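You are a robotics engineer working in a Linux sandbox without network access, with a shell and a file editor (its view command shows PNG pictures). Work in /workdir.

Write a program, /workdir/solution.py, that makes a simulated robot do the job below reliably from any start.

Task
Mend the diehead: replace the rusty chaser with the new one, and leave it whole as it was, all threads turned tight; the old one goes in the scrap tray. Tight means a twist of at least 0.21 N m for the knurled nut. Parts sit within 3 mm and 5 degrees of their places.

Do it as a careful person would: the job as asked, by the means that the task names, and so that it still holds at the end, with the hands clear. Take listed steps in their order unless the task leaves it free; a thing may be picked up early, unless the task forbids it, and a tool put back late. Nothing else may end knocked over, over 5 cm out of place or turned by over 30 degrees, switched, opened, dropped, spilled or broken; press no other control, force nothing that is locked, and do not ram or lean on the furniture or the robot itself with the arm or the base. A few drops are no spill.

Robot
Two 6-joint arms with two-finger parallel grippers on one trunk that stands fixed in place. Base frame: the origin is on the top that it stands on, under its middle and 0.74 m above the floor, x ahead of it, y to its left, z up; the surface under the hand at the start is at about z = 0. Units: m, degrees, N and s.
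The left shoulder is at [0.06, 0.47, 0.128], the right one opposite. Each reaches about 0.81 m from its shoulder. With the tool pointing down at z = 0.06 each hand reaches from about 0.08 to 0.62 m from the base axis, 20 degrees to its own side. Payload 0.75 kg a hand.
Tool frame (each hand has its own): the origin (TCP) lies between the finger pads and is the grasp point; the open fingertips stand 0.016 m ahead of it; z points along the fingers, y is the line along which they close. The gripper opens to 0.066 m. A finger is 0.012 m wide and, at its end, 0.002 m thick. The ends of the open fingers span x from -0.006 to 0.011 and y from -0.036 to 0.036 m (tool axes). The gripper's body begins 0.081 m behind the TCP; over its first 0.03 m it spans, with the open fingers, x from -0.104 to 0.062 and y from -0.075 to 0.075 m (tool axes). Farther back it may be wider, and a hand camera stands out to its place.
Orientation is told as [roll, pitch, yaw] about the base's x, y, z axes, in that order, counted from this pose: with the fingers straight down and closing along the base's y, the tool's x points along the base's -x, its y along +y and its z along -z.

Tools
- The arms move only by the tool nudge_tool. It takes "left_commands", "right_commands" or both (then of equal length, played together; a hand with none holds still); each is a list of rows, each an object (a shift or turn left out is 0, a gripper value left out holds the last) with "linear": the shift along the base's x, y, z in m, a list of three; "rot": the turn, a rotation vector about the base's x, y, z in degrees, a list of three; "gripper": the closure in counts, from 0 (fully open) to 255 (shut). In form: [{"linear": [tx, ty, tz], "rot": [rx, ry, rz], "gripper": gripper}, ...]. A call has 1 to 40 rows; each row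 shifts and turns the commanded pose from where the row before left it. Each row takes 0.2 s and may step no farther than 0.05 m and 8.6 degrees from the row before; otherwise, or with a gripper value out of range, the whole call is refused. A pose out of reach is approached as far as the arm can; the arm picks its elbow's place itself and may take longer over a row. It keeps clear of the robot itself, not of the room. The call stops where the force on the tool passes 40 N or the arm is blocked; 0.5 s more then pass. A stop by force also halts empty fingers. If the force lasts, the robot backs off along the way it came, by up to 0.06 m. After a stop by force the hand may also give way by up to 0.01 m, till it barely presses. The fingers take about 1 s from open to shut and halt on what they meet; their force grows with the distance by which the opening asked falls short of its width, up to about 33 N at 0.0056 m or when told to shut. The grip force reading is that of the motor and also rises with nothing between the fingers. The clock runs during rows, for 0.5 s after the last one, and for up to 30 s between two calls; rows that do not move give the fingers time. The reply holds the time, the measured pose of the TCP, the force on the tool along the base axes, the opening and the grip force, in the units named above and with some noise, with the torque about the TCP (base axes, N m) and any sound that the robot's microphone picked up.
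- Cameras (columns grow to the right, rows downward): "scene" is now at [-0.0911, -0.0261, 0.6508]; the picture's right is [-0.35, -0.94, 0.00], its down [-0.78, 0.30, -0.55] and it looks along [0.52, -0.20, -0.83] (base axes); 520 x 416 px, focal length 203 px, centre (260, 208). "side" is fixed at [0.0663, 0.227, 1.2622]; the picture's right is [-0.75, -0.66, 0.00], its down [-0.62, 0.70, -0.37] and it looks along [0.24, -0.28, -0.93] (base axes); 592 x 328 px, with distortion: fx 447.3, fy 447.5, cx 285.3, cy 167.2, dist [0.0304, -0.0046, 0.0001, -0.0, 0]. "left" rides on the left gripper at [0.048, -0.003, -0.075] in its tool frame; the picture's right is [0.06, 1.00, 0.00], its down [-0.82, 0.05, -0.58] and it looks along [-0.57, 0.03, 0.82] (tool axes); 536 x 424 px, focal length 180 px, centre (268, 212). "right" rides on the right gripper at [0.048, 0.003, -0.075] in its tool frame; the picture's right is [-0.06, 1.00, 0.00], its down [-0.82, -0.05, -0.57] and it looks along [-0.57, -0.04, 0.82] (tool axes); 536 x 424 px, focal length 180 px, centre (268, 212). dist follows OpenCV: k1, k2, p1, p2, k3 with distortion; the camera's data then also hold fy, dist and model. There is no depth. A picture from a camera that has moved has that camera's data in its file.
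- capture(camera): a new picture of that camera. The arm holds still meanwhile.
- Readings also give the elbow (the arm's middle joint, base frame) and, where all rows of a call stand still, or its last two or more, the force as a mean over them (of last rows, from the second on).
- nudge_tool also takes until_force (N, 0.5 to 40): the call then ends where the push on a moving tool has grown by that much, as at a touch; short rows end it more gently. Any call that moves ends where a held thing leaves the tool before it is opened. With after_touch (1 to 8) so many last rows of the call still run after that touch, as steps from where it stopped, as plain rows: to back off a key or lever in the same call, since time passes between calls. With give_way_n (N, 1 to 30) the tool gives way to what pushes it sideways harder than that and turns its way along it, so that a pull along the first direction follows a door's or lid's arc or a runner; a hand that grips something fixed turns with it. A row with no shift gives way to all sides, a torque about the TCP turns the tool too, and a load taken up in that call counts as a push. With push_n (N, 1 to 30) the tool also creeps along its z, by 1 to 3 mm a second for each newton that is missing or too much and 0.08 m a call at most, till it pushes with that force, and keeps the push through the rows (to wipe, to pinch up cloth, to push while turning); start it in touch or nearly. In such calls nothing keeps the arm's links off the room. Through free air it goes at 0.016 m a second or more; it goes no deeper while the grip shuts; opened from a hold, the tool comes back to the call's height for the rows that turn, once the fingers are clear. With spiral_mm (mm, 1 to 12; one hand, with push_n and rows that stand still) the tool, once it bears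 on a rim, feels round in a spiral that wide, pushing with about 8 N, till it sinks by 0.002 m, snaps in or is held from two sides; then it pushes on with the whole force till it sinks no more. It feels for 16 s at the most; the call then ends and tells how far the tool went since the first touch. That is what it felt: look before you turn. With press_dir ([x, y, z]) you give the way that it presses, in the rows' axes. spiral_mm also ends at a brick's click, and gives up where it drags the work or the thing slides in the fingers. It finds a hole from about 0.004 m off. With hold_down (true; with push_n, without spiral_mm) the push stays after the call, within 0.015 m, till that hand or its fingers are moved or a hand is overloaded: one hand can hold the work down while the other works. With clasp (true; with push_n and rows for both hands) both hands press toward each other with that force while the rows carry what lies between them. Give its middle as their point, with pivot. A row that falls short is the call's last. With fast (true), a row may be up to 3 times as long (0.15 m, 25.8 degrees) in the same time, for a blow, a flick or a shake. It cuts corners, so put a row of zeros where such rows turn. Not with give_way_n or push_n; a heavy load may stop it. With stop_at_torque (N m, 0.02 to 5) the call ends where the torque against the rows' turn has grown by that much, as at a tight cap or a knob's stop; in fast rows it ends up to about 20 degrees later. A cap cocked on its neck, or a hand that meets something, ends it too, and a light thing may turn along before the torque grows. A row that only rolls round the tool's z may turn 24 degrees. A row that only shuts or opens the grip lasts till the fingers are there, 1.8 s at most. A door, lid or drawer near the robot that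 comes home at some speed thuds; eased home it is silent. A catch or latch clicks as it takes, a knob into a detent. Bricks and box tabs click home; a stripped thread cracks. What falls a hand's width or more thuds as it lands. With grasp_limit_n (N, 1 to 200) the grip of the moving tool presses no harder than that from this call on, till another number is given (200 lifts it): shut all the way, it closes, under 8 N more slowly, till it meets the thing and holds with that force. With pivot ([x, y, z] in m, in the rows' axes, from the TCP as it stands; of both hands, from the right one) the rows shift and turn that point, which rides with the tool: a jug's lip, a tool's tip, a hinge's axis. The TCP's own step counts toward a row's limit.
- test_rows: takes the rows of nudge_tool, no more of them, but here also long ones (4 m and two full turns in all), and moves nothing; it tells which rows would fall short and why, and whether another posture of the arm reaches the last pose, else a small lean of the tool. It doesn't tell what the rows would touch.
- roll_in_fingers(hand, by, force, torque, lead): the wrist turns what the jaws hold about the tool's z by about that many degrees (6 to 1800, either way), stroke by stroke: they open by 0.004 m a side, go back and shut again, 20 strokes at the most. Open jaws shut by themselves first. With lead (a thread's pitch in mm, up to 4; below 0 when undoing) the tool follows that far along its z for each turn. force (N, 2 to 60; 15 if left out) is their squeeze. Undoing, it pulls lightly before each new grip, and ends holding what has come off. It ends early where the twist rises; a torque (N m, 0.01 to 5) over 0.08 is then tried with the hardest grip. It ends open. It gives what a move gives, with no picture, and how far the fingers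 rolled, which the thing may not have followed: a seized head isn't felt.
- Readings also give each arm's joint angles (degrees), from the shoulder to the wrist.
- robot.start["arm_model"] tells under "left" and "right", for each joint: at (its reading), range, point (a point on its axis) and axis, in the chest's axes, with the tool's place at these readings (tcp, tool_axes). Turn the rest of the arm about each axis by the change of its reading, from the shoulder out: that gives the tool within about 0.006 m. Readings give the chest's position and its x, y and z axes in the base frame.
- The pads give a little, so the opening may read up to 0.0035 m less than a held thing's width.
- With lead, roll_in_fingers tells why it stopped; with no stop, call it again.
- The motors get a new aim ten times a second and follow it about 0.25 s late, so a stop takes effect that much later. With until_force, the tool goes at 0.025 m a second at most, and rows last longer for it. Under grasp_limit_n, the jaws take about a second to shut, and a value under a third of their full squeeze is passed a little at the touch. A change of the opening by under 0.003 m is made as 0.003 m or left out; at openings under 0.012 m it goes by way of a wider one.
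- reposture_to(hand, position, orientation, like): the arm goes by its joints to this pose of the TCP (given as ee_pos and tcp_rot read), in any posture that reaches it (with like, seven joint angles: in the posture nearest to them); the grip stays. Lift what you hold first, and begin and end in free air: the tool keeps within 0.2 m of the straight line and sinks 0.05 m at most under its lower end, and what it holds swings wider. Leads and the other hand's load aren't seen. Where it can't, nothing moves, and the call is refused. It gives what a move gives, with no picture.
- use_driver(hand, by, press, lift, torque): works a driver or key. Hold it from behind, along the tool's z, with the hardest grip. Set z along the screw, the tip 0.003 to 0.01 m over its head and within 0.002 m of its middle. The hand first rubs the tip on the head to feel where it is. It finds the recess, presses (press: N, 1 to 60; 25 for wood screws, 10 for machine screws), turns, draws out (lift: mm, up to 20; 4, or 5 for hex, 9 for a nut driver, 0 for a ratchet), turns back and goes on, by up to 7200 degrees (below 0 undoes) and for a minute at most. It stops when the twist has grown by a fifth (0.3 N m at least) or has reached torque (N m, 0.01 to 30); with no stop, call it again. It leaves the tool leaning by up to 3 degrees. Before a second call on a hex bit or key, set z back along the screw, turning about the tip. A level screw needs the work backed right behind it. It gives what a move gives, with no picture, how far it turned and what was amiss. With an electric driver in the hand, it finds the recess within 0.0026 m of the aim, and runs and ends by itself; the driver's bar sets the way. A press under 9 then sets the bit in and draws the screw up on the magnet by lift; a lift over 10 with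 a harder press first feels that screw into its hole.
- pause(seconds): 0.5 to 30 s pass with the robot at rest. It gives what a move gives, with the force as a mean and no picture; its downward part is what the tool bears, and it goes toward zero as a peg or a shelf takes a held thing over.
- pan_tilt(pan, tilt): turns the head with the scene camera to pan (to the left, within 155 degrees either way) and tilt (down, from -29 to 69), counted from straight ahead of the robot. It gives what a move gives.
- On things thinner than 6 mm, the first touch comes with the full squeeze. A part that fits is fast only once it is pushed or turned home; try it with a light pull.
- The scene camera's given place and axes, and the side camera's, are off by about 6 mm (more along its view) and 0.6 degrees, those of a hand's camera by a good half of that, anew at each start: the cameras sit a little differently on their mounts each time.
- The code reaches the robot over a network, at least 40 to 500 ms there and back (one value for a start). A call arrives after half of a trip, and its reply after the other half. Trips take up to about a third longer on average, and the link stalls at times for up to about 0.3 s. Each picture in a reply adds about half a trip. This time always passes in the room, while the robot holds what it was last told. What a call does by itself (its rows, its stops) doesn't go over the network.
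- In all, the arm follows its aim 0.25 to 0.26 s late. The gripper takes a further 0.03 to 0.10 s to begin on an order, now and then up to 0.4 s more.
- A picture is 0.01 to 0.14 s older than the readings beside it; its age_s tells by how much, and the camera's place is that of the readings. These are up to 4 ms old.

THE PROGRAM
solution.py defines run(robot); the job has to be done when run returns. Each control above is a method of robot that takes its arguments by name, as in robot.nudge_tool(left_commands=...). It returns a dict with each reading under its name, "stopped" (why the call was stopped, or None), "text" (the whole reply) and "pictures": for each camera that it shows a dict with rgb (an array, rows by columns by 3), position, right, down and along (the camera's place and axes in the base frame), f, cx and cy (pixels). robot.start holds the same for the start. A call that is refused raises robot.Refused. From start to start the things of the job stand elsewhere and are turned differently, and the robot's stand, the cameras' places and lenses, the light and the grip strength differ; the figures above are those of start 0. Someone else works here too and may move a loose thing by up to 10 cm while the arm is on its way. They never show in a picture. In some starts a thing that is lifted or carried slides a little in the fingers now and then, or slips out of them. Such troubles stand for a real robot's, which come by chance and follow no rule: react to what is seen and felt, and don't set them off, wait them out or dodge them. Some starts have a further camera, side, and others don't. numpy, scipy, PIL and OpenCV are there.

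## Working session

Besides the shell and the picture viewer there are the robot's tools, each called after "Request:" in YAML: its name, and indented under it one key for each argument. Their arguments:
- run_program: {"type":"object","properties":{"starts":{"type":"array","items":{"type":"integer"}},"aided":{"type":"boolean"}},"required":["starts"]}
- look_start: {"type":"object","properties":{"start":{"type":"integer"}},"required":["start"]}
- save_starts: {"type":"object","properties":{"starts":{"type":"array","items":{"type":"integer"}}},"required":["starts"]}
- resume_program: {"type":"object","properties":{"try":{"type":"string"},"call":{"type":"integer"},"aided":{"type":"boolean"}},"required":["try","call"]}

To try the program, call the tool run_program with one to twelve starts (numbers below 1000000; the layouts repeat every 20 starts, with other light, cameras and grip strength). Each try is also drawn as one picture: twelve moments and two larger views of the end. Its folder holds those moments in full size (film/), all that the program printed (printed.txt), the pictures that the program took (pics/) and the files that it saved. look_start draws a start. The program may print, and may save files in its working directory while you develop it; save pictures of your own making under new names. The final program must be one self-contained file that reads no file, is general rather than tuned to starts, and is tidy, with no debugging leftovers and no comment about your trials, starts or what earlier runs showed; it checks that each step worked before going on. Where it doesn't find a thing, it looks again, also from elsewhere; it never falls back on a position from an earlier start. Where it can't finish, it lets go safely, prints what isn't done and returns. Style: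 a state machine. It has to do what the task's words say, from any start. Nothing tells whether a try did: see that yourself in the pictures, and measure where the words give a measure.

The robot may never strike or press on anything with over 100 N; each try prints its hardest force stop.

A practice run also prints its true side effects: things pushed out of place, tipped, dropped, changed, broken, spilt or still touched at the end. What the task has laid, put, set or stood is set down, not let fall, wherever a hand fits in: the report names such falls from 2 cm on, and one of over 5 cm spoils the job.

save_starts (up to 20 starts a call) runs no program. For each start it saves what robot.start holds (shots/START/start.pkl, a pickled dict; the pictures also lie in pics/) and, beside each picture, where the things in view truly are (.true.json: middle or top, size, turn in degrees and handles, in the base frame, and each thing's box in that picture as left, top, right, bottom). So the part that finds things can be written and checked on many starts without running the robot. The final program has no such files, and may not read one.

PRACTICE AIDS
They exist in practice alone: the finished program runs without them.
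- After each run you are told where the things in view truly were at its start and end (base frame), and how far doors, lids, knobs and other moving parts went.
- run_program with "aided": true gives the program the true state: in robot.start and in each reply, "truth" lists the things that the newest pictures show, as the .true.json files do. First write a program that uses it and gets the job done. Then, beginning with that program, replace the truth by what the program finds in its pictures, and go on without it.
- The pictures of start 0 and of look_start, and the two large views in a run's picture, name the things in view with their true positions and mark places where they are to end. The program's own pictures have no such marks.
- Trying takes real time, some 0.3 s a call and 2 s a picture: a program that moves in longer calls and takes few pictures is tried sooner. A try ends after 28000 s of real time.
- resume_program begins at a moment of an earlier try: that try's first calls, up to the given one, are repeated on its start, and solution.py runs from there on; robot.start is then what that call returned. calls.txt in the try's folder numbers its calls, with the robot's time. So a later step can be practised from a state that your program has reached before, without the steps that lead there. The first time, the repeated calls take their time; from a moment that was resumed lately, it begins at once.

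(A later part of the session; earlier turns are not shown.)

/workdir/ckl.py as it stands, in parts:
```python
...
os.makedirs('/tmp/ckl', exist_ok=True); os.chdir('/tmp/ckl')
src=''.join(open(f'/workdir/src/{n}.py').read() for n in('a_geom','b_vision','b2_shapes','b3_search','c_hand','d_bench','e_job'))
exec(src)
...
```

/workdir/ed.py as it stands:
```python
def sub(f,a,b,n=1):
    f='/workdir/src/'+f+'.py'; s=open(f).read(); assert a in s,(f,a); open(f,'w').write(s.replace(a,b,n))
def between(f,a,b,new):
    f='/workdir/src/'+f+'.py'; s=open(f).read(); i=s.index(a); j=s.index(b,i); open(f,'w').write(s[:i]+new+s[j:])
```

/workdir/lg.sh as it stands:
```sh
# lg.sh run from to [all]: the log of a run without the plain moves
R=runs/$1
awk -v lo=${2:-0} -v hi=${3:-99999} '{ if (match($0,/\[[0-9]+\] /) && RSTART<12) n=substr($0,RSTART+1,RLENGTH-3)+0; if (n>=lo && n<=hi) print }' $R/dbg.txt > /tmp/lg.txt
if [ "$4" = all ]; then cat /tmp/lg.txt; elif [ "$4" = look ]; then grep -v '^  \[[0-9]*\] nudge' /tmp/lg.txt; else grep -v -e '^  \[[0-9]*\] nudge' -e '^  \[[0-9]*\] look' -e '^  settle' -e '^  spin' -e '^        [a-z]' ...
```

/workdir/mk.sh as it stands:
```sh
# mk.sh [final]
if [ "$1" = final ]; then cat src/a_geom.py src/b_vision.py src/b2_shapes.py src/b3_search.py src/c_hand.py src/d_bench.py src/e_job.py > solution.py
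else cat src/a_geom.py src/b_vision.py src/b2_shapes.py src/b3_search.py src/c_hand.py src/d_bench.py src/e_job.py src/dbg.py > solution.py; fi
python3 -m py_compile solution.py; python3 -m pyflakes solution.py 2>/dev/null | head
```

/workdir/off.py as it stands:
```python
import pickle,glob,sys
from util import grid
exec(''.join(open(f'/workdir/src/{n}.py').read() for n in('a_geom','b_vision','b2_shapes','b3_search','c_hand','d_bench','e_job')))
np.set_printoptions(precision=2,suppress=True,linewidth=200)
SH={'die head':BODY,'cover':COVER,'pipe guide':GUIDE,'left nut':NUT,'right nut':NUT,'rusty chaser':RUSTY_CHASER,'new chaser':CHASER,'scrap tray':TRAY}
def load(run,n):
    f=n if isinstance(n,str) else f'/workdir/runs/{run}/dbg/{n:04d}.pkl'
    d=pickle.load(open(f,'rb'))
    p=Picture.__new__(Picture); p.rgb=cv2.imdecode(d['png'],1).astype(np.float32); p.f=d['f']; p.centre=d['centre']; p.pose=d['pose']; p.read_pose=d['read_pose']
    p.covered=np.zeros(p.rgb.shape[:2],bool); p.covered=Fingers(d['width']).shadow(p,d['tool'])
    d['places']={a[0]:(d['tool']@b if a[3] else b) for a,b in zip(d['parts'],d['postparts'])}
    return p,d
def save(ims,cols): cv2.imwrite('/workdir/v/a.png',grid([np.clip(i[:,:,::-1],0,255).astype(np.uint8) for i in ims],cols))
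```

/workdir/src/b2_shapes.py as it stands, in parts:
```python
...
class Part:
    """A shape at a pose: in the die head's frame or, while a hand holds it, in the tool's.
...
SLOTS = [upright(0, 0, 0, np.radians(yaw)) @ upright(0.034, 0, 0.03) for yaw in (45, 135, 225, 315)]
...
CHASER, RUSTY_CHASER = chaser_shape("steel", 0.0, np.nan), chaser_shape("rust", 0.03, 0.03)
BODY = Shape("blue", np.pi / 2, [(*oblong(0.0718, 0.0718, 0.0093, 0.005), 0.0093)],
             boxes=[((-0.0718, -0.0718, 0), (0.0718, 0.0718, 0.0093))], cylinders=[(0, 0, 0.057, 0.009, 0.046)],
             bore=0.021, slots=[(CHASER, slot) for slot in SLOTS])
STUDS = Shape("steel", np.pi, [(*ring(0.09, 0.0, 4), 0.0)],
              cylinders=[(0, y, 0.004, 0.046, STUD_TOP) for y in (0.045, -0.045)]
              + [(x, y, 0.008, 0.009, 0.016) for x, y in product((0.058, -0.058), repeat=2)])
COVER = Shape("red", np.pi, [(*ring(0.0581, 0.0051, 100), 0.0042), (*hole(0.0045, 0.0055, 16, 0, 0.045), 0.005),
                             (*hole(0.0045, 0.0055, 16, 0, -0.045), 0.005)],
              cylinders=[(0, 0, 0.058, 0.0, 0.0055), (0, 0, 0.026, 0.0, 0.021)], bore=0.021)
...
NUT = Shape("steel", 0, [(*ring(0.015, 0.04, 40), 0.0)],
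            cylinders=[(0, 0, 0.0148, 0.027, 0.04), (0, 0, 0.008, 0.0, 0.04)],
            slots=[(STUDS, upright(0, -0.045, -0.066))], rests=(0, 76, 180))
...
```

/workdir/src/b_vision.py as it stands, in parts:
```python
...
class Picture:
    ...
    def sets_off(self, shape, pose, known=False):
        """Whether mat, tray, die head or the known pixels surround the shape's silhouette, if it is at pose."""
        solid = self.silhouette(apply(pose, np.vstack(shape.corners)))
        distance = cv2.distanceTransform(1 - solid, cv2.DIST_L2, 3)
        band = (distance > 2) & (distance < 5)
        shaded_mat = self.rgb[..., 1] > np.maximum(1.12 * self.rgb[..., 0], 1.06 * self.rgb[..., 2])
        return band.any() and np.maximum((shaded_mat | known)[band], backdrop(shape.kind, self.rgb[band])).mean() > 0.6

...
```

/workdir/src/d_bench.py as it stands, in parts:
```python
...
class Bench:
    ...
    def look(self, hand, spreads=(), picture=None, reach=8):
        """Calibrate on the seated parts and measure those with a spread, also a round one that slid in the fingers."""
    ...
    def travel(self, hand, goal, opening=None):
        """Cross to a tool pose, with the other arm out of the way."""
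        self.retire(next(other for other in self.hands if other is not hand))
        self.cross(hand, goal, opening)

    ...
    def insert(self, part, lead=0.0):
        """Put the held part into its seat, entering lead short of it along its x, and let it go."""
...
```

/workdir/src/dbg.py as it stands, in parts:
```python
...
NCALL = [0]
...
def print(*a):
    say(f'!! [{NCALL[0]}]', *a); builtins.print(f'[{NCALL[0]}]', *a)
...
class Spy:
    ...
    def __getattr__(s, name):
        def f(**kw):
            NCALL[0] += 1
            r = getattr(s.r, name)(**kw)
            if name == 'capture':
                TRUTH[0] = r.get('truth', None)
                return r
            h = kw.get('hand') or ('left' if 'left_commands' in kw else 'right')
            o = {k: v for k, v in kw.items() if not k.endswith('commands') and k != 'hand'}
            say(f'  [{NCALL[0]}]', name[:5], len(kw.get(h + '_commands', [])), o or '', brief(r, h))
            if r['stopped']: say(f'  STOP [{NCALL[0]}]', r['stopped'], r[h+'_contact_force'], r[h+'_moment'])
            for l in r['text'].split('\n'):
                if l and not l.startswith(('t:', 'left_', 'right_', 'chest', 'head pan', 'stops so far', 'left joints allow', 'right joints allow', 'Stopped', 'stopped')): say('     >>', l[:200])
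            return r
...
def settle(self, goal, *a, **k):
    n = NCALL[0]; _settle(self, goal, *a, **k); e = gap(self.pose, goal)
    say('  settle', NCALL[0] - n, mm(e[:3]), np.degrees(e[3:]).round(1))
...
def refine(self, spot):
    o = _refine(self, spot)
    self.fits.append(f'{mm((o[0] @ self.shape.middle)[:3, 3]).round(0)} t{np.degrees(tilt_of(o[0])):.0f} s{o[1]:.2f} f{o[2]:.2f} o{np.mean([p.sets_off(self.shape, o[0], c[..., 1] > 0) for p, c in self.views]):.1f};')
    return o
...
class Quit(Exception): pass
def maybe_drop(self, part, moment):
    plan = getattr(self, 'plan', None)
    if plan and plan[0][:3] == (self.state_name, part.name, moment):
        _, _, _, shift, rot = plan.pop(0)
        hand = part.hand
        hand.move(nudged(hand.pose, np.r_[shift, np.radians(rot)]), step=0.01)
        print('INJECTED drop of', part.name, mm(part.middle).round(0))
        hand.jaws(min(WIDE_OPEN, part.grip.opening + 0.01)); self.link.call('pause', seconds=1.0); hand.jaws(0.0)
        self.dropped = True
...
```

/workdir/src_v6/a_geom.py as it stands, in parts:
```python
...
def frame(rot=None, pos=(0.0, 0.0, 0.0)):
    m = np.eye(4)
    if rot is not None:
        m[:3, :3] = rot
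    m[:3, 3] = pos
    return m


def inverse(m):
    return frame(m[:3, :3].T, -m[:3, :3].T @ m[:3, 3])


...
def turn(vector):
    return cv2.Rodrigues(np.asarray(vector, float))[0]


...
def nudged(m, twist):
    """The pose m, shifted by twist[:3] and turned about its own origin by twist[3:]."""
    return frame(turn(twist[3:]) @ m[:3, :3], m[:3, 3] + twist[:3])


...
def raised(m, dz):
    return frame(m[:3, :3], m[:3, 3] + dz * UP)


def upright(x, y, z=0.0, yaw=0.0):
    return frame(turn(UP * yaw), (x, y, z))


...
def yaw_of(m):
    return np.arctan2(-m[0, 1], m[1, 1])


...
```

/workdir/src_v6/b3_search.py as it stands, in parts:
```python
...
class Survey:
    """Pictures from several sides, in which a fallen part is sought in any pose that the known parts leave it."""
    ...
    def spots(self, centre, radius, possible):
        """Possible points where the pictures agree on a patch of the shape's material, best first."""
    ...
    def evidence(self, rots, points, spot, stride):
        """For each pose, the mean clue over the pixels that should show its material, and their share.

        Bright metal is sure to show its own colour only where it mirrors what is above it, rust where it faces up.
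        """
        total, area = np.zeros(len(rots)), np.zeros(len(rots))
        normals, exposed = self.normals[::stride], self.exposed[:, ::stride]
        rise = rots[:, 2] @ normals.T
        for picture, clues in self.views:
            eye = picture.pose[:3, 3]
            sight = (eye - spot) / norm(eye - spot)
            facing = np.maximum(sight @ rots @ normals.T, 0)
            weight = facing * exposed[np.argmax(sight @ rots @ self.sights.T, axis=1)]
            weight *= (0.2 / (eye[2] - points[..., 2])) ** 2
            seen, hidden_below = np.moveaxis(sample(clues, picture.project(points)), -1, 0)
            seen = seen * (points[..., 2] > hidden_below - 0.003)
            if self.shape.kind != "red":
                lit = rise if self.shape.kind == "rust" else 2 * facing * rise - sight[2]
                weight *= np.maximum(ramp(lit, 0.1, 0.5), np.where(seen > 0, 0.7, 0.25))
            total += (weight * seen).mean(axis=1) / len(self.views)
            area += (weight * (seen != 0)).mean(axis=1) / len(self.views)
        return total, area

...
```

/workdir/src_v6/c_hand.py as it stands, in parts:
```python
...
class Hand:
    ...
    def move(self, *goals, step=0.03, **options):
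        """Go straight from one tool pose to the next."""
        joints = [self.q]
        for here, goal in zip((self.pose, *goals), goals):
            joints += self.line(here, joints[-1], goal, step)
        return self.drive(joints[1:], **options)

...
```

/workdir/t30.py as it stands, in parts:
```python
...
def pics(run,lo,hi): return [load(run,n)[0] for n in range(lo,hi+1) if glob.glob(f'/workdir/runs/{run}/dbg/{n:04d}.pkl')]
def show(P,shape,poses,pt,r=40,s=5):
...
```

Request:
resume_program:
  try: "042_start325"
  call: 176
  aided: true

```text
start 325: the program ran to its end; ended at 7186 s after 1698 calls; force stops 0; side effects: none; picture: runs/043_start325/film.png
truly, at the start (base frame, m): chaser middle [0.331, 0.009, 0.045], turned -45.0 degrees; chaser middle [0.331, 0.057, 0.045], turned 45.0 degrees; new chaser middle [0.202, 0.105, 0.015], turned -168.0 degrees; chaser middle [0.283, 0.009, 0.045], turned -135.0 degrees; die head cover middle [0.307, 0.033, 0.07], turned -90.0 degrees; pipe guide middle [0.307, 0.033, 0.077], turned -90.0 degrees; knurled nut middle [0.307, 0.078, 0.086], turned -90.0 degrees; knurled nut middle [0.307, -0.012, 0.086], turned -90.0 degrees; rusty chaser middle [0.283, 0.057, 0.045], turned 135.0 degrees; scrap tray top [0.318, -0.148, 0.004], turned -92.0 degrees; stop rod middle [0.374, 0.25, 0.059], turned -90.0 degrees; scrap tray middle [0.318, -0.148, 0.015], turned -92.0 degrees; taper shank middle [0.287, 0.29, 0.047], turned -90.0 degrees; planet pin middle [0.2, 0.235, 0.036], turned -90.0 degrees; green banded die middle [0.369, -0.26, 0.009], turned -90.0 degrees; sun gear spindle middle [0.374, 0.33, 0.058], turned -90.0 degrees
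truly, at the end (base frame, m): chaser middle [0.331, 0.057, 0.045], turned 45.0 degrees; new chaser middle [0.202, 0.105, 0.015], turned -168.0 degrees; chaser middle [0.283, 0.009, 0.045], turned -135.0 degrees; die head cover middle [0.307, 0.033, 0.071], turned -90.0 degrees; pipe guide middle [0.103, 0.16, 0.014], turned -90.0 degrees; knurled nut middle [0.308, 0.035, 0.03], turned -56.0 degrees; knurled nut middle [0.307, -0.012, 0.086], turned -90.0 degrees; rusty chaser middle [0.283, 0.057, 0.045], turned 135.0 degrees; scrap tray top [0.318, -0.148, 0.004], turned -92.0 degrees; blue ringed tap middle [0.287, -0.344, 0.064], turned -90.0 degrees; red ringed tap middle [0.222, -0.344, 0.054], turned -90.0 degrees; planet pin middle [0.2, 0.329, 0.036], turned -90.0 degrees; taper shank middle [0.287, 0.29, 0.047], turned -90.0 degrees; rod buffer middle [0.2, 0.382, 0.023], turned -90.0 degrees; planet pin middle [0.2, 0.282, 0.036], turned -90.0 degrees; yellow ringed tap middle [0.352, -0.344, 0.049], turned -90.0 degrees
[176] LOST left nut last [-0. 42.] []
[343] remove_nuts: the left nut can't be found
[343] LOST left nut last [-0. 42.] [([1.0, 2.0, 30.0], -56.0, 180), ([0.0, -45.0, 86.0], -90.0, 0)]
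[509] remove_nuts: the left nut can't be found
[509] LOST left nut last [-0. 42.] [([1.0, 2.0, 30.0], -56.0, 180), ([0.0, -45.0, 86.0], -90.0, 0)]
[687] remove_nuts: the left nut can't be found
[687] LOST left nut last [-0. 42.] [([1.0, 2.0, 30.0], -56.0, 180), ([0.0, -45.0, 86.0], -90.0, 0)]
[863] remove_nuts: the left nut can't be found
[863] LOST left nut last [-0. 42.] [([1.0, 2.0, 30.0], -56.0, 180), ([0.0, -45.0, 86.0], -90.0, 0)]
[1029] remove_nuts: the left nut can't be found
[1029] LOST left nut last [-0. 42.] [([1.0, 2.0, 30.0], -56.0, 180), ([0.0, -45.0, 86.0], -90.0, 0)]
[1195] remove_nuts: the left nut can't be found
[1195] LOST left nut last [-0. 42.] [([1.0, 2.0, 30.0], -56.0, 180), ([0.0, -45.0, 86.0], -90.0, 0)]
[1361] remove_nuts: the left nut can't be found
[1361] LOST left nut last [-0. 42.] [([1.0, 2.0, 30.0], -56.0, 180), ([0.0, -45.0, 86.0], -90.0, 0)]
[1527] remove_nuts: the left nut can't be found
[1527] LOST left nut last [-0. 42.] [([1.0, 2.0, 30.0], -56.0, 180), ([0.0, -45.0, 86.0], -90.0, 0)]
[1693] remove_nuts: the left nut can't be found
[1693] LOST left nut last [-0. 42.] [([1.0, 2.0, 30.0], -56.0, 180), ([0.0, -45.0, 86.0], -90.0, 0)]
[1869] remove_nuts: the left nut can't be found
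[1874] Not done: the cover isn't fitted to the mended die head.
[1874] Not done: the pipe guide isn't fitted to the mended die head.
[1874] Not done: the left nut isn't fitted to the mended die head.
[1874] Not done: the right nut isn't fitted to the mended die head.
[1874] Not done: the rusty chaser isn't in the scrap tray.
[1874] Not done: the new chaser isn't fitted to the mended die head.
[1874] END None t=7186 cpu=3604
```

```bash
cd /workdir; W=260 sh lg.sh 043_start325 170 260 | head -14; W=200 sh lg.sh 043_start325 500 900 | grep -B2 examine | head -20
```

```text
!! [176] LOST left nut last [-0. 42.] []
  * [179] sits left nut False
  * [189] survey steel cpu 54.2 n=2 [ 1.  0. 30.] t178 s0.14 f0.47 o1.0; [-113.  212.   12.] t76 s-0.01 f-0.02 o0.2; [ 76. 233.  12.] t76 s-0.02 f-0.08 o0.2; [  2. -55.  64.] t164 s-0.20 f-0.47 o1.0; [ -2. -69.  62.] t37 s-0.11 f-0.62 o1.0; [ 1.  1. 30.] t176 
  * [199] survey steel cpu 23.0 n=0 [ 2. -1. 28.] t44 s-0.08 f-0.06 o1.0; [12. -4. 14.] t53 s-0.26 f0.10 o1.0;
  * [199] examine False left nut mid [ 1.  1. 30.] tilt 176 z [ 0.   -0.07 -1.  ] x [-1.   -0.08  0.  ] seated False | err [-0. -1.  0.] Tyaw -56.0 Ttilt 180
  * [210] survey steel cpu 22.4 n=2 [ -87. -281.   20.] t1 s0.20 f0.39 o0.6; [  57. -269.   20.] t0 s0.17 f0.39 o0.8; [  60. -266.   37.] t73 s0.16 f0.42 o0.8; [ -55. -247.   44.] t31 s0.02 f0.07 o0.8; [ 133. -286.   12.] t76 s0.06 f0.23 o0.8; [  -8. -260.   4
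  * [220] survey steel cpu 11.2 n=0 [  62. -292.   20.] t179 s0.50 f0.70 o0.4; [  59. -290.   20.] t179 s0.50 f0.70 o0.2; [  62. -289.   21.] t177 s0.49 f0.71 o0.6;
  * [220] examine False left nut mid [  60. -266.   37.] tilt 73 z [-0.76  0.59  0.29] x [-0.04  0.39 -0.92] seated False | err [  60. -222.  -49.] Tyaw -90.0 Ttilt 0
  * [230] survey steel cpu 7.5 n=0 [  -8. -290.   21.] t176 s0.40 f0.62 o1.0; [ -13. -265.   37.] t54 s-0.02 f-0.04 o1.0;
  * [230] examine False left nut mid [  -8. -260.   42.] tilt 87 z [-0.9   0.43  0.05] x [-0.43 -0.9   0.06] seated False | err [  -8. -215.  -44.] Tyaw -90.0 Ttilt 0
  * [241] survey steel cpu 32.2 n=0 [-117.  217.   13.] t76 s-0.01 f-0.01 o0.2; [-286.  -35.   12.] t75 s0.05 f0.16 o0.8; [-315.    3.   20.] t0 s0.16 f0.29 o0.8; [ 73. 227.  12.] t76 s-0.02 f-0.11 o0.2; [ 4.  0. 61.] t61 s0.00 f0.18 o1.0; [ 5. -2. 32.] t171 s
  * [251] survey steel cpu 9.7 n=0 [-122.  263.   13.] t76 s0.02 f0.08 o0.2; [-116.  201.   13.] t76 s0.02 f0.05 o0.0; [ 69. 226.  12.] t76 s-0.04 f-0.09 o0.0; [-218.  348.   20.] t180 s-0.05 f-0.15 o0.8; [-114.  314.   13.] t76 s-0.03 f-0.09 o0.2; [-109.  266
  * [509] survey steel cpu 0.0 n=0
  * [509] examine False left nut mid [-31.  53.  20.] tilt 0 z [0. 0. 1.] x [1. 0. 0.] seated False | err [-32.  51. -10.] Tyaw -56.0 Ttilt 180
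--
  * [521] survey steel cpu 50.0 n=2 [ 2.  1. 30.] t178 s0.14 f0.45 o1.0; [-116.  222.   12.] t76 s-0.01 f-0.04 o0.4; [ 67. 237.  13.] t77 s-0.03 f-0.10 o0.2; [  2. -55.  64.] t165 s-0.20 f-0.45 o1.0; 
  * [531] survey steel cpu 22.3 n=0 [ 3.  1. 30.] t176 s0.01 f0.02 o1.0; [ 2.  2. 30.] t177 s0.02 f0.04 o1.0;
  * [531] examine False left nut mid [ 2.  1. 30.] tilt 176 z [ 0.05 -0.04 -1.  ] x [-0.41  0.91 -0.06] seated False | err [ 1. -1.  0.] Tyaw -56.0 Ttilt 180
  * [542] survey steel cpu 21.5 n=0 [ -81. -280.   20.] t0 s0.19 f0.38 o0.6; [  57. -271.   20.] t1 s0.18 f0.41 o0.8; [ -78. -266.   20.] t0 s0.14 f0.29 o0.8; [  -8. -263.   43.] t104 s0.07 f0.19 o0.8
  * [552] survey steel cpu 7.1 n=0 [ -67. -284.   20.] t1 s0.37 f0.36 o0.8; [ -12. -293.   20.] t180 s0.59 f0.66 o1.0;
  * [552] examine False left nut mid [ -20. -266.   20.] tilt 0 z [0. 0. 1.] x [1. 0. 0.] seated False | err [ -20. -221.  -66.] Tyaw -90.0 Ttilt 0
--
  * [604] survey steel cpu 18.6 n=0 [ -83. -279.   20.] t0 s0.20 f0.38 o0.4; [  58. -273.   20.] t1 s0.18 f0.42 o0.8; [ -54. -251.   44.] t32 s0.02 f0.06 o0.8; [  60. -269.   41.] t89 s0.14 f0.33 o0.8
  * [614] survey steel cpu 5.9 n=0 [  67. -290.   21.] t177 s0.57 f0.69 o0.8; [ 135. -293.   20.] t178 s0.38 f0.47 o1.0;
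  * [614] examine False left nut mid [ 115. -275.   20.] tilt 0 z [0. 0. 1.] x [1. 0. 0.] seated False | err [ 115. -230.  -66.] Tyaw -90.0 Ttilt 0
  * [625] survey steel cpu 0.0 n=0
  * [625] examine False left nut mid [ 80. 163.  20.] tilt 0 z [0. 0. 1.] x [1. 0. 0.] seated False | err [ 79. 161. -10.] Tyaw -56.0 Ttilt 180
  * [636] survey steel cpu 6.2 n=0 [  60. -291.   20.] t180 s0.57 f0.68 o0.4; [  61. -293.   20.] t179 s0.58 f0.68 o0.4;
  * [636] examine False left nut mid [  52. -260.   20.] tilt 0 z [0. 0. 1.] x [1. 0. 0.] seated False | err [  52. -215.  -66.] Tyaw -90.0 Ttilt 0
  * [647] survey steel cpu 25.3 n=0 [-99. 217.  13.] t76 s0.01 f0.04 o0.2; [-286.  -34.   12.] t76 s0.04 f0.14 o0.8; [ 2.  2. 31.] t174 s0.11 f0.64 o1.0; [-319.    4.   20.] t1 s0.18 f0.33 o0.8; [-4. 
  * [657] survey steel cpu 0.0 n=0
  * [657] examine False left nut mid [25.  1. 20.] tilt 0 z [0. 0. 1.] x [1. 0. 0.] seated False | err [ 24.  -1. -10.] Tyaw -56.0 Ttilt 180
```

```bash
cd /workdir && cat > t42.py <<'EOF'
import t30
from t30 import *
base=[Part('b',BODY,seat=np.eye(4)),Part('s',STUDS,seat=np.eye(4)),Part('c',COVER,seat=upright(0,0,.06)),Part('n',NUT,seat=upright(0,-.045,.066))]+[Part('c',CHASER,seat=SLOTS[k]) for k in (0,1,2,3)]
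t30.base=base
if __name__=='__main__':
    P=pics('043_start325',190,199)
    a=frame(turn((np.pi,0,0)),(.001,.002,.05))
    save(show(P,NUT,[a],(0,0,.04),r=26,s=4),5)
EOF
python3 t42.py
```

```text
(no output)
```

View /workdir/v/a.png

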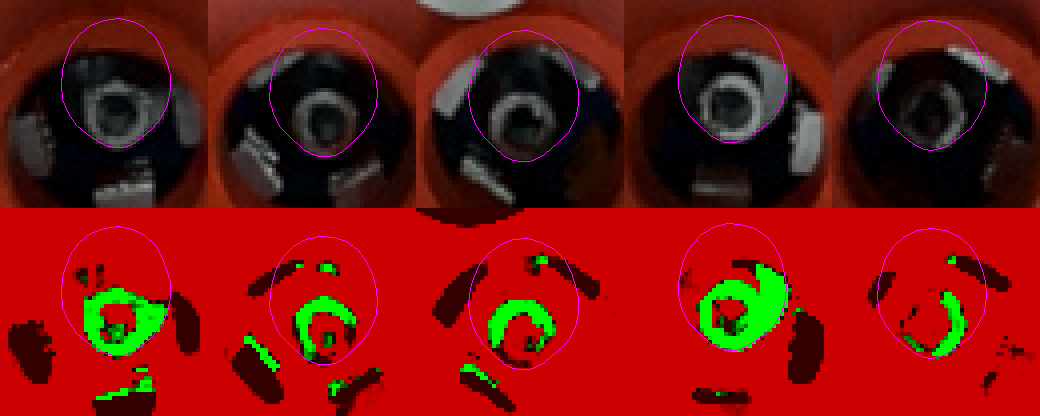

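```bash
cd /workdir && cat > /tmp/e.py <<'EOF'
import sys; sys.path.insert(0,'/workdir')
from ed import *
sub('b3_search','''rust where it faces up.
        """''','''rust where it faces up,
        and neither does in the shade of the bore.
        """''')
sub('b3_search','''        rise = rots[:, 2] @ normals.T
''','''        rise = rots[:, 2] @ normals.T
        shaded = (points[..., 2] < 0.04) & (np.hypot(points[..., 0], points[..., 1]) < BODY.bore)
''')
sub('b3_search','''            seen = seen * (points[..., 2] > hidden_below - 0.003)
''','''            seen = seen * (points[..., 2] > hidden_below - 0.003) * ((seen > 0) | ~shaded)
''')
sub('dbg','''            NCALL[0] += 1
''','''            NCALL[0] += 1
            if time.process_time() > 700: raise Quit('cpu cap')
''')
EOF
python3 /tmp/e.py; cat > t43.py <<'EOF'
from t42 import *
def f(a):
    run,lo,hi,c,rad,shape=a
    P=pics(run,lo,hi); S=Survey(shape,P,base); t=time.time()
    F=sorted([S.refine(s) for s in S.spots(c,rad,lambda p:p[...,0]<9)],key=lambda f:-f[1])
    out=f'{run} {lo} n={len(P)} {time.time()-t:.0f}s'
    for pose,sc,fill in F: out+='\n   %.2f fill %.2f off %.1f '%(sc,fill,np.mean([p.sets_off(shape,pose,c[...,1]>0) for p,c in S.views]))+str(((pose@shape.middle)[:3,3]*1000).round())+'tilt %.0f'%np.degrees(np.arccos(pose[2,2]))
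    return out
if __name__=='__main__':
    for o in Pool(2).imap(f,[('043_start325',180,189,(0,0),.025,NUT),('043_start325',190,199,(0,0),.025,NUT),('043_start325',522,531,(0,0),.025,NUT),('042_start325',190,199,(0,0),.025,NUT),('042_start324',761,770,(0,0),.02,NUT),('042_start324',761,770,(0,0),.02,CHASER)]): print(o)
EOF
python3 t43.py
```

```text
043_start325 180 n=5 36s
   0.17 fill 0.60 off 1.0 [ 1.  0. 31.]tilt 173
   0.16 fill 0.56 off 1.0 [ 0. -1. 32.]tilt 167
   -0.22 fill -0.33 off 1.0 [-5. -1. 97.]tilt 149
043_start325 190 n=5 23s
   0.11 fill 0.30 off 1.0 [ 1.  1. 30.]tilt 178
   -0.01 fill 0.64 off 1.0 [-2.  0. 23.]tilt 92
043_start325 522 n=5 12s
   0.15 fill 0.36 off 1.0 [ 3.  1. 31.]tilt 174
042_start325 190 n=5 11s
   0.03 fill 0.18 off 1.0 [ 2. -0. 36.]tilt 148
042_start324 761 n=5 0s
042_start324 761 n=5 0s
```

```bash
cd /workdir && python3 - <<'EOF'
from ed import *
sub('b3_search',"(points[..., 2] < 0.04) &","(points[..., 2] < 0.044) &")
EOF
python3 t43.py; sh mk.sh
```

```text
043_start325 180 n=5 35s
   0.17 fill 0.69 off 1.0 [ 1.  1. 30.]tilt 175
   0.17 fill 0.68 off 1.0 [ 3. -1. 31.]tilt 170
   -0.22 fill -0.33 off 1.0 [-5. -1. 97.]tilt 149
043_start325 190 n=5 24s
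   0.14 fill 0.45 off 1.0 [ 0.  0. 31.]tilt 174
   0.01 fill 0.65 off 1.0 [-1.  1. 21.]tilt 72
043_start325 522 n=5 12s
   0.19 fill 0.50 off 1.0 [ 2.  2. 30.]tilt 176
042_start325 190 n=5 11s
   0.05 fill 0.34 off 1.0 [ 0.  0. 31.]tilt 174
042_start324 761 n=5 0s
042_start324 761 n=5 0s
```

Request:
resume_program:
  try: "042_start325"
  call: 176
  aided: true

```text
start 325: the program ran to its end; ended at 2237 s after 884 calls; force stops 0; side effects: none; picture: runs/044_start325/film.png
truly, at the start (base frame, m): chaser middle [0.331, 0.009, 0.045], turned -45.0 degrees; chaser middle [0.331, 0.057, 0.045], turned 45.0 degrees; new chaser middle [0.202, 0.105, 0.015], turned -168.0 degrees; chaser middle [0.283, 0.009, 0.045], turned -135.0 degrees; die head cover middle [0.307, 0.033, 0.07], turned -90.0 degrees; pipe guide middle [0.307, 0.033, 0.077], turned -90.0 degrees; knurled nut middle [0.307, 0.078, 0.086], turned -90.0 degrees; knurled nut middle [0.307, -0.012, 0.086], turned -90.0 degrees; rusty chaser middle [0.283, 0.057, 0.045], turned 135.0 degrees; scrap tray top [0.318, -0.148, 0.004], turned -92.0 degrees; stop rod middle [0.374, 0.25, 0.059], turned -90.0 degrees; scrap tray middle [0.318, -0.148, 0.015], turned -92.0 degrees; taper shank middle [0.287, 0.29, 0.047], turned -90.0 degrees; planet pin middle [0.2, 0.235, 0.036], turned -90.0 degrees; green banded die middle [0.369, -0.26, 0.009], turned -90.0 degrees; sun gear spindle middle [0.374, 0.33, 0.058], turned -90.0 degrees
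truly, at the end (base frame, m): chaser middle [0.331, 0.009, 0.045], turned -45.0 degrees; chaser middle [0.331, 0.058, 0.045], turned 45.0 degrees; new chaser middle [0.283, 0.057, 0.045], turned 135.0 degrees; die head cover middle [0.307, 0.033, 0.071], turned -90.0 degrees; pipe guide middle [0.307, 0.032, 0.077], turned -91.0 degrees; knurled nut middle [0.307, 0.078, 0.086], turned -160.0 degrees; knurled nut middle [0.307, -0.012, 0.086], turned 130.0 degrees; rusty chaser middle [0.319, -0.15, 0.019], turned 87.0 degrees; scrap tray top [0.318, -0.148, 0.004], turned -92.0 degrees; blue ringed tap middle [0.287, -0.344, 0.064], turned -90.0 degrees; red ringed tap middle [0.222, -0.344, 0.054], turned -90.0 degrees; planet pin middle [0.2, 0.329, 0.036], turned -90.0 degrees; taper shank middle [0.287, 0.29, 0.047], turned -90.0 degrees; rod buffer middle [0.2, 0.382, 0.023], turned -90.0 degrees; planet pin middle [0.2, 0.282, 0.036], turned -90.0 degrees; yellow ringed tap middle [0.352, -0.344, 0.049], turned -90.0 degrees
[176] LOST left nut last [-0. 42.] []
[407] LOST left nut last [1. 2.] [([1.0, 2.0, 30.0], -56.0, 180), ([-114.0, -191.0, 20.0], 33.0, 0)]
[731] fit_cover: the left hand was stopped: stopped in row 3 (left hand): the held thing left the tool; the commanded pose is now the measured one
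[733] LOST cover last [-263.  234.] [([-263.0, 235.0, 37.0], -90.0, 0)]
[905] The left nut is tight at 0.43 N m.
[1015] The right nut is tight at 0.49 N m.
[1060] Done: the new chaser is in, the die head is whole and the rusty chaser is in the scrap tray.
[1060] END None t=2237 cpu=299
```

```bash
cd /workdir; W=200 sh lg.sh 044_start325 300 735 | grep -v -e sight -e 'held' | head -70
```

```text
  * [301] hold cover left [ 0.7  0.  24.3] [-0.1  0. ] w=0.0525 g=33.2 q=[ 61.  33.  69.  -1.  79. -29.]
  * [305] spot cover base [ 40. 260.] yaw -0
  * let_go cover [ 0.   0.  -0.3] [-0.3  0.  -0. ] [0.2, 8.3, 21.3]
CK 314 find_rusty_chaser t=774.6 cpu=72
CK 317 clear_bore t=780.7 cpu=72
  * [324] hold rusty chaser left [ 3.6  0.  33.1] [-0.  0.] w=0.0133 g=32.8 q=[61. 28. 82. -2. 72. 17.]
  * [327] spot rusty chaser base [308. 152.] yaw 135
  * let_go rusty chaser [ 0.   0.  -0.2] [-0.3 -0.2 -0. ] [-1.0, 2.3, 12.2]
  * [347] hold old chaser left [ 3.4  0.  32.9] [0.1 0. ] w=0.0133 g=33.1 q=[ 57.  33.  74.  -2.  75. -77.]
  * [350] spot old chaser base [248. 160.] yaw 45
  * let_go old chaser [0.  0.  0.5] [-0.3 -0.2  0. ] [-1.3, 2.4, 16.5]
  * [370] hold old chaser left [ 2.5  0.  35.7] [0.3 0. ] w=0.0133 g=32.3 q=[ 64.  35.  69.  -1.  77. 109.]
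  * [373] spot old chaser base [188. 160.] yaw -135
  * let_go old chaser [ 0.   0.  -0.8] [-0.3  0.  -0. ] [-0.4, 1.0, 15.2]
  * [393] hold old chaser left [ 0.9  0.  34.3] [0.4 0. ] w=0.0133 g=33.4 q=[60. 42. 57. -2. 83. 15.]
  * [397] spot old chaser base [-24. 160.] yaw 0
  * let_go old chaser [ 0.   0.  -0.6] [-0.2  0.1  0. ] [1.4, 2.8, 13.6]
CK 407 lost left nut
!! [407] LOST left nut last [1. 2.] [([1.0, 2.0, 30.0], -56.0, 180), ([-114.0, -191.0, 20.0], 33.0, 0)]
  * [418] survey steel cpu 33.8 n=3 [ 3.  1. 31.] t173 s0.36 f0.76 o1.0; [ 1.  3. 30.] t178 s0.36 f0.76 o1.0; [-19.  -1.  54.] t120 s0.06 f0.09 o1.0; [ 7.  0. 34.] t154 s0.29 f0.62 o1.0; [183. 157.  2
  * [428] survey steel cpu 36.5 n=6 [ 2.  1. 30.] t177 s0.62 f0.84 o1.0; [ 2.  2. 30.] t178 s0.64 f0.84 o1.0; [ 2.  1. 30.] t175 s0.65 f0.85 o1.0; [ 1. -0. 31.] t173 s0.61 f0.80 o1.0; [ 3.  1. 32.] t1
  * [428] examine True left nut mid [ 2.  1. 30.] tilt 175 z [-0.   -0.08 -1.  ] x [-0.04 -1.    0.08] seated False | err [ 1. -1.  0.] Tyaw -56.0 Ttilt 180
  * [428] seek left nut mid [ 2.  1. 30.] tilt 175 z [-0.   -0.08 -1.  ] x [-0.04 -1.    0.08] seated False | err [ 1. -1.  0.] Tyaw -56.0 Ttilt 180
  * [430] plan_rescue left grip 3 slant 52 -> place [-177.   45.   15.] tilt 90 slant 36
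  * let_go left nut [0. 0. 1.] [-0.7 -0.3 -0. ] [-2.7, 2.0, 7.6]
  * [486] survey steel cpu 33.5 n=2 [-162.   31.   12.] t76 s0.30 f0.60 o1.0; [-162.   31.   13.] t76 s0.29 f0.57 o1.0; [-113.  160.   44.] t30 s-0.08 f-0.23 o0.6; [-333.   -4.   13.] t76 s0.11 f0.33 
  * [496] survey steel cpu 8.6 n=1 [-162.   32.   12.] t76 s0.41 f0.52 o1.0;
  * [496] examine True left nut mid [-162.   32.   12.] tilt 76 z [ 0.77 -0.59  0.24] x [-0.19  0.15  0.97] seated False | err [-1.  0. -1.] Tyaw 56.0 Ttilt 76
  * [496] seek left nut mid [-162.   32.   12.] tilt 76 z [ 0.77 -0.59  0.24] x [-0.19  0.15  0.97] seated False | err [-1.  0. -1.] Tyaw 56.0 Ttilt 76
  * [498] plan_rescue right grip 1 slant 28 -> place [-199. -188.    0.] tilt 0 slant 48
  * let_go left nut [0.  0.  1.3] [-0.   0.2 -0. ] [1.7, -0.6, 8.4]
  * [532] survey steel cpu 30.0 n=1 [-201. -187.   20.] t1 s0.46 f0.70 o1.0; [ -92. -280.   20.] t1 s0.29 f0.50 o0.6; [ -18. -290.   20.] t179 s0.17 f0.40 o0.8; [  10. -363.   20.] t1 s0.03 f0.09 o0.2
  * [542] survey steel cpu 2.4 n=1 [-201. -186.   20.] t0 s0.72 f0.71 o1.0;
  * [546] confirm left nut True [-200.3 -186.2]
  * [546] examine True left nut mid [-200. -186.   20.] tilt 0 z [0. 0. 1.] x [0.5  0.87 0.  ] seated False | err [-0. -0.  0.] Tyaw -30.0 Ttilt 0
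  * [546] seek left nut mid [-200. -186.   20.] tilt 0 z [0. 0. 1.] x [0.5  0.87 0.  ] seated False | err [-0. -0.  0.] Tyaw -30.0 Ttilt 0
  * [546] locate left nut
CK 546 scrap_rusty_chaser t=1296.4 cpu=257
  * [558] hold rusty chaser left [ 2.3  0.  35.1] [0.2 0. ] w=0.0133 g=33.2 q=[ 52.  19. 102.  -1.  60.   7.]
  * [561] spot rusty chaser base [156.  36.] yaw 135
  * let_go rusty chaser [ 0.   0.  -0.2] [-0.1 -0.1  0. ] [-1.0, 2.0, 8.4]
  * [583] hold rusty chaser right [ 2.9  0.  35. ] [-0.1  0. ] w=0.0133 g=33.1 q=[ 80.  39.  68.   1.  74. -54.]
  * let_go rusty chaser [ 0.   0.  -2.1] [-0.1  0.1 -0. ] [-0.9, -2.0, 12.8]
CK 597 fit_chasers t=1367.7 cpu=260
  * [607] hold old chaser left [ 2.5  0.  33.9] [-0.  0.] w=0.0133 g=33.1 q=[ 59.  13. 113.  -1.  57. -76.]
  * [619] dip [22.6 23.2 43. ][-0.1  0.2][0.5, -1.0, 0.0]
  * let_go old chaser [-0.4 -0.   0.6] [-0.6 -0.1 -0.1] [-1.3, -0.4, 9.6]
  * [624] sits old chaser True
  * [633] hold old chaser left [ 2.5  0.  36.1] [-0.  0.] w=0.0133 g=32.9 q=[ 66.   7. 120.  -2.  53. 111.]
  * [648] dip [-24.  -23.8  41.9][-0.1  0.2][1.5, -1.3, 1.1]
  * let_go old chaser [ 0.  -0.   1.1] [ 0.  -0.1 -0.1] [-1.8, 5.4, 13.6]
  * [653] sits old chaser True
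  * [662] hold old chaser left [ 2.5  0.  35.1] [0.1 0. ] w=0.0133 g=33.2 q=[104.   4. 125.  -1.  52. 104.]
  * [672] dip [ 23.  -23.3  44.8][0.  0.1][0.3, -0.2, 0.8]
  * [673] wiggle [ 22.2 -22.1  38.1][-0.3  0.7][-2.7, 3.8, -1.4]
  * let_go old chaser [-0.8  0.1  0.6] [ 0.1  0.6 -0.1] [-4.3, 7.5, 11.4]
  * [678] sits old chaser True
  * [683] greyness 0.0
  * [688] greyness 0.7778423428535461
  * [699] hold new chaser left [ 2.6  0.  35.2] [0.1 0. ] w=0.0133 g=33.1 q=[ 68.  17. 106.  -1.  59.  80.]
  * [712] dip [-23.4  24.3  37.5][-0.3  1.2][-1.6, 2.3, -1.1]
  * let_go new chaser [-0.   0.3  4.5] [-0.9 -0.5 -0.1] [1.2, 0.0, 11.0]
  * [719] sits new chaser True
CK 719 fit_cover t=1547.9 cpu=264
  * [728] hold cover left [ 1.3  0.  24.8] [-0.2  0. ] w=0.0525 g=33.1 q=[ 93. -13. 147.  -1.  47.   3.]
CK 733 lost cover
!! [733] LOST cover last [-263.  234.] [([-263.0, 235.0, 37.0], -90.0, 0)]
```

View /workdir/runs/044_start325/film.png

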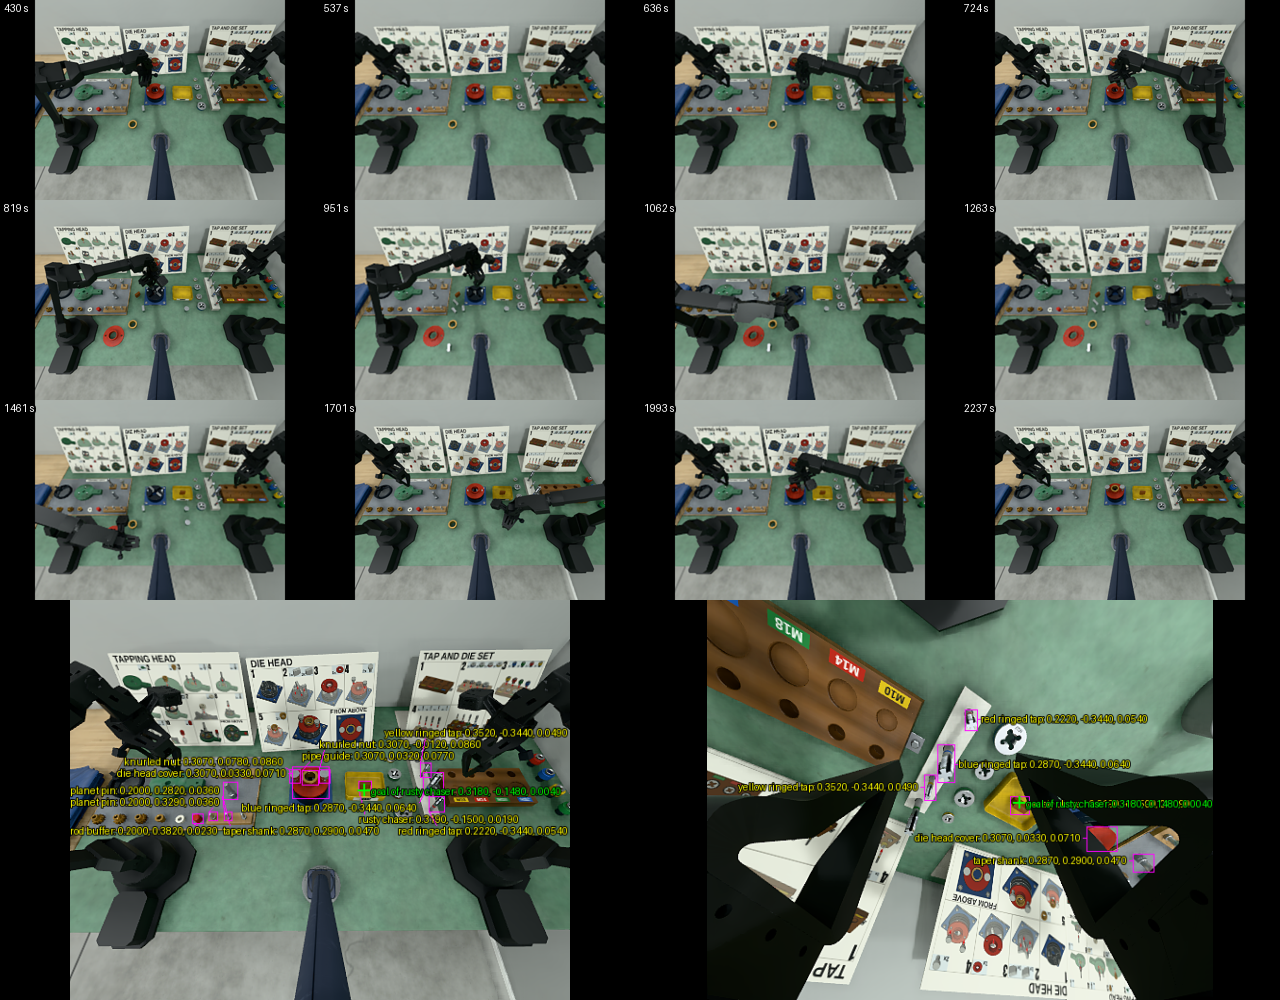

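```bash
cd /workdir && grep '^CK' runs/044_start325/dbg.txt | tail -6; head -3 runs/044_start325/calls.txt; tail -2 runs/044_start325/calls.txt; python3 - <<'EOF'
from ed import *
sub('dbg','''        hand.move(nudged(hand.pose, np.r_[shift, np.radians(rot)]), step=0.01)
''','''        if len(shift) == 4:
            goal = upright(*shift[1:], yaw_of(part.place)) @ inverse(part.pose)
            self.travel(hand, raised(goal, 0.02)); self.look(hand); hand.settle(goal); shift = (0, 0, 0)
        hand.move(nudged(hand.pose, np.r_[shift, np.radians(rot)]), step=0.01)
''')
EOF
sh mk.sh
```

```text
CK 733 lost cover
CK 761 fit_cover t=1640.2 cpu=285
CK 786 fit_nuts t=1681.8 cpu=286
CK 1017 fit_guide t=2161.8 cpu=295
CK 1049 inspect t=2218.6 cpu=297
CK 1059 withdraw t=2233.0 cpu=299
1 3.4 s nudge_tool
2 7.1 s nudge_tool
3 8.3 s pan_tilt
1059 2233.7 s capture
1060 2237.3 s nudge_tool
```

```bash
cd /workdir && echo /workdir/runs/044_start325/ck/0786.pkl > resume.txt; cat > stress.txt <<'EOF'
{'resume': [('fit_nuts','right nut','lift',('at',0,0,0.068),(0,0,0))]}
EOF
```

```text
(no output)
```

Request:
resume_program:
  try: "044_start325"
  call: 786
  aided: true

```text
start 325: the program ran to its end; ended at 2928 s after 396 calls; force stops 3, the hardest at 66 N; side effects: none; picture: runs/045_start325/film.png
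truly, at the start (base frame, m): chaser middle [0.331, 0.009, 0.045], turned -45.0 degrees; chaser middle [0.331, 0.057, 0.045], turned 45.0 degrees; new chaser middle [0.202, 0.105, 0.015], turned -168.0 degrees; chaser middle [0.283, 0.009, 0.045], turned -135.0 degrees; die head cover middle [0.307, 0.033, 0.07], turned -90.0 degrees; pipe guide middle [0.307, 0.033, 0.077], turned -90.0 degrees; knurled nut middle [0.307, 0.078, 0.086], turned -90.0 degrees; knurled nut middle [0.307, -0.012, 0.086], turned -90.0 degrees; rusty chaser middle [0.283, 0.057, 0.045], turned 135.0 degrees; scrap tray top [0.318, -0.148, 0.004], turned -92.0 degrees; stop rod middle [0.374, 0.25, 0.059], turned -90.0 degrees; scrap tray middle [0.318, -0.148, 0.015], turned -92.0 degrees; taper shank middle [0.287, 0.29, 0.047], turned -90.0 degrees; planet pin middle [0.2, 0.235, 0.036], turned -90.0 degrees; green banded die middle [0.369, -0.26, 0.009], turned -90.0 degrees; sun gear spindle middle [0.374, 0.33, 0.058], turned -90.0 degrees
truly, at the end (base frame, m): chaser middle [0.331, 0.009, 0.045], turned -45.0 degrees; chaser middle [0.241, 0.183, 0.018], turned -138.0 degrees; new chaser middle [0.283, 0.057, 0.045], turned 136.0 degrees; chaser middle [0.296, -0.001, 0.063], turned -128.0 degrees; die head cover middle [0.331, 0.042, 0.075], turned -58.0 degrees; pipe guide middle [0.103, 0.16, 0.014], turned -90.0 degrees; knurled nut middle [0.307, 0.078, 0.086], turned 178.0 degrees; knurled nut middle [0.31, 0.033, 0.03], turned 72.0 degrees; rusty chaser middle [0.32, -0.151, 0.019], turned 88.0 degrees; scrap tray top [0.318, -0.148, 0.004], turned -92.0 degrees; blue ringed tap middle [0.287, -0.344, 0.064], turned -90.0 degrees; red ringed tap middle [0.222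, -0.344, 0.054], turned -90.0 degrees; yellow ringed tap middle [0.352, -0.344, 0.049], turned -90.0 degrees; die head leaflet middle [0.596, 0.017, 0.133], turned -86.0 degrees; stop rod middle [0.374, 0.25, 0.059], turned -90.0 degrees; draining block middle [0.32, -0.344, 0.014], turned -90.0 degrees
[911] The left nut is tight at 0.46 N m.
[952] INJECTED drop of right nut [-1.  1. 86.]
[958] fit_nuts: the right nut has left the fingers
[960] LOST right nut last [ 37. -16.] [([0.0, 45.0, 86.0], 178.0, 0), ([3.0, 0.0, 30.0], 72.0, 4)]
[1172] fit_nuts: the right nut can't be found
[1172] LOST right nut last [ 37. -16.] [([0.0, 45.0, 86.0], 178.0, 0), ([3.0, 0.0, 30.0], 72.0, 4)]
[1183] END cpu cap t=2927 cpu=702
```

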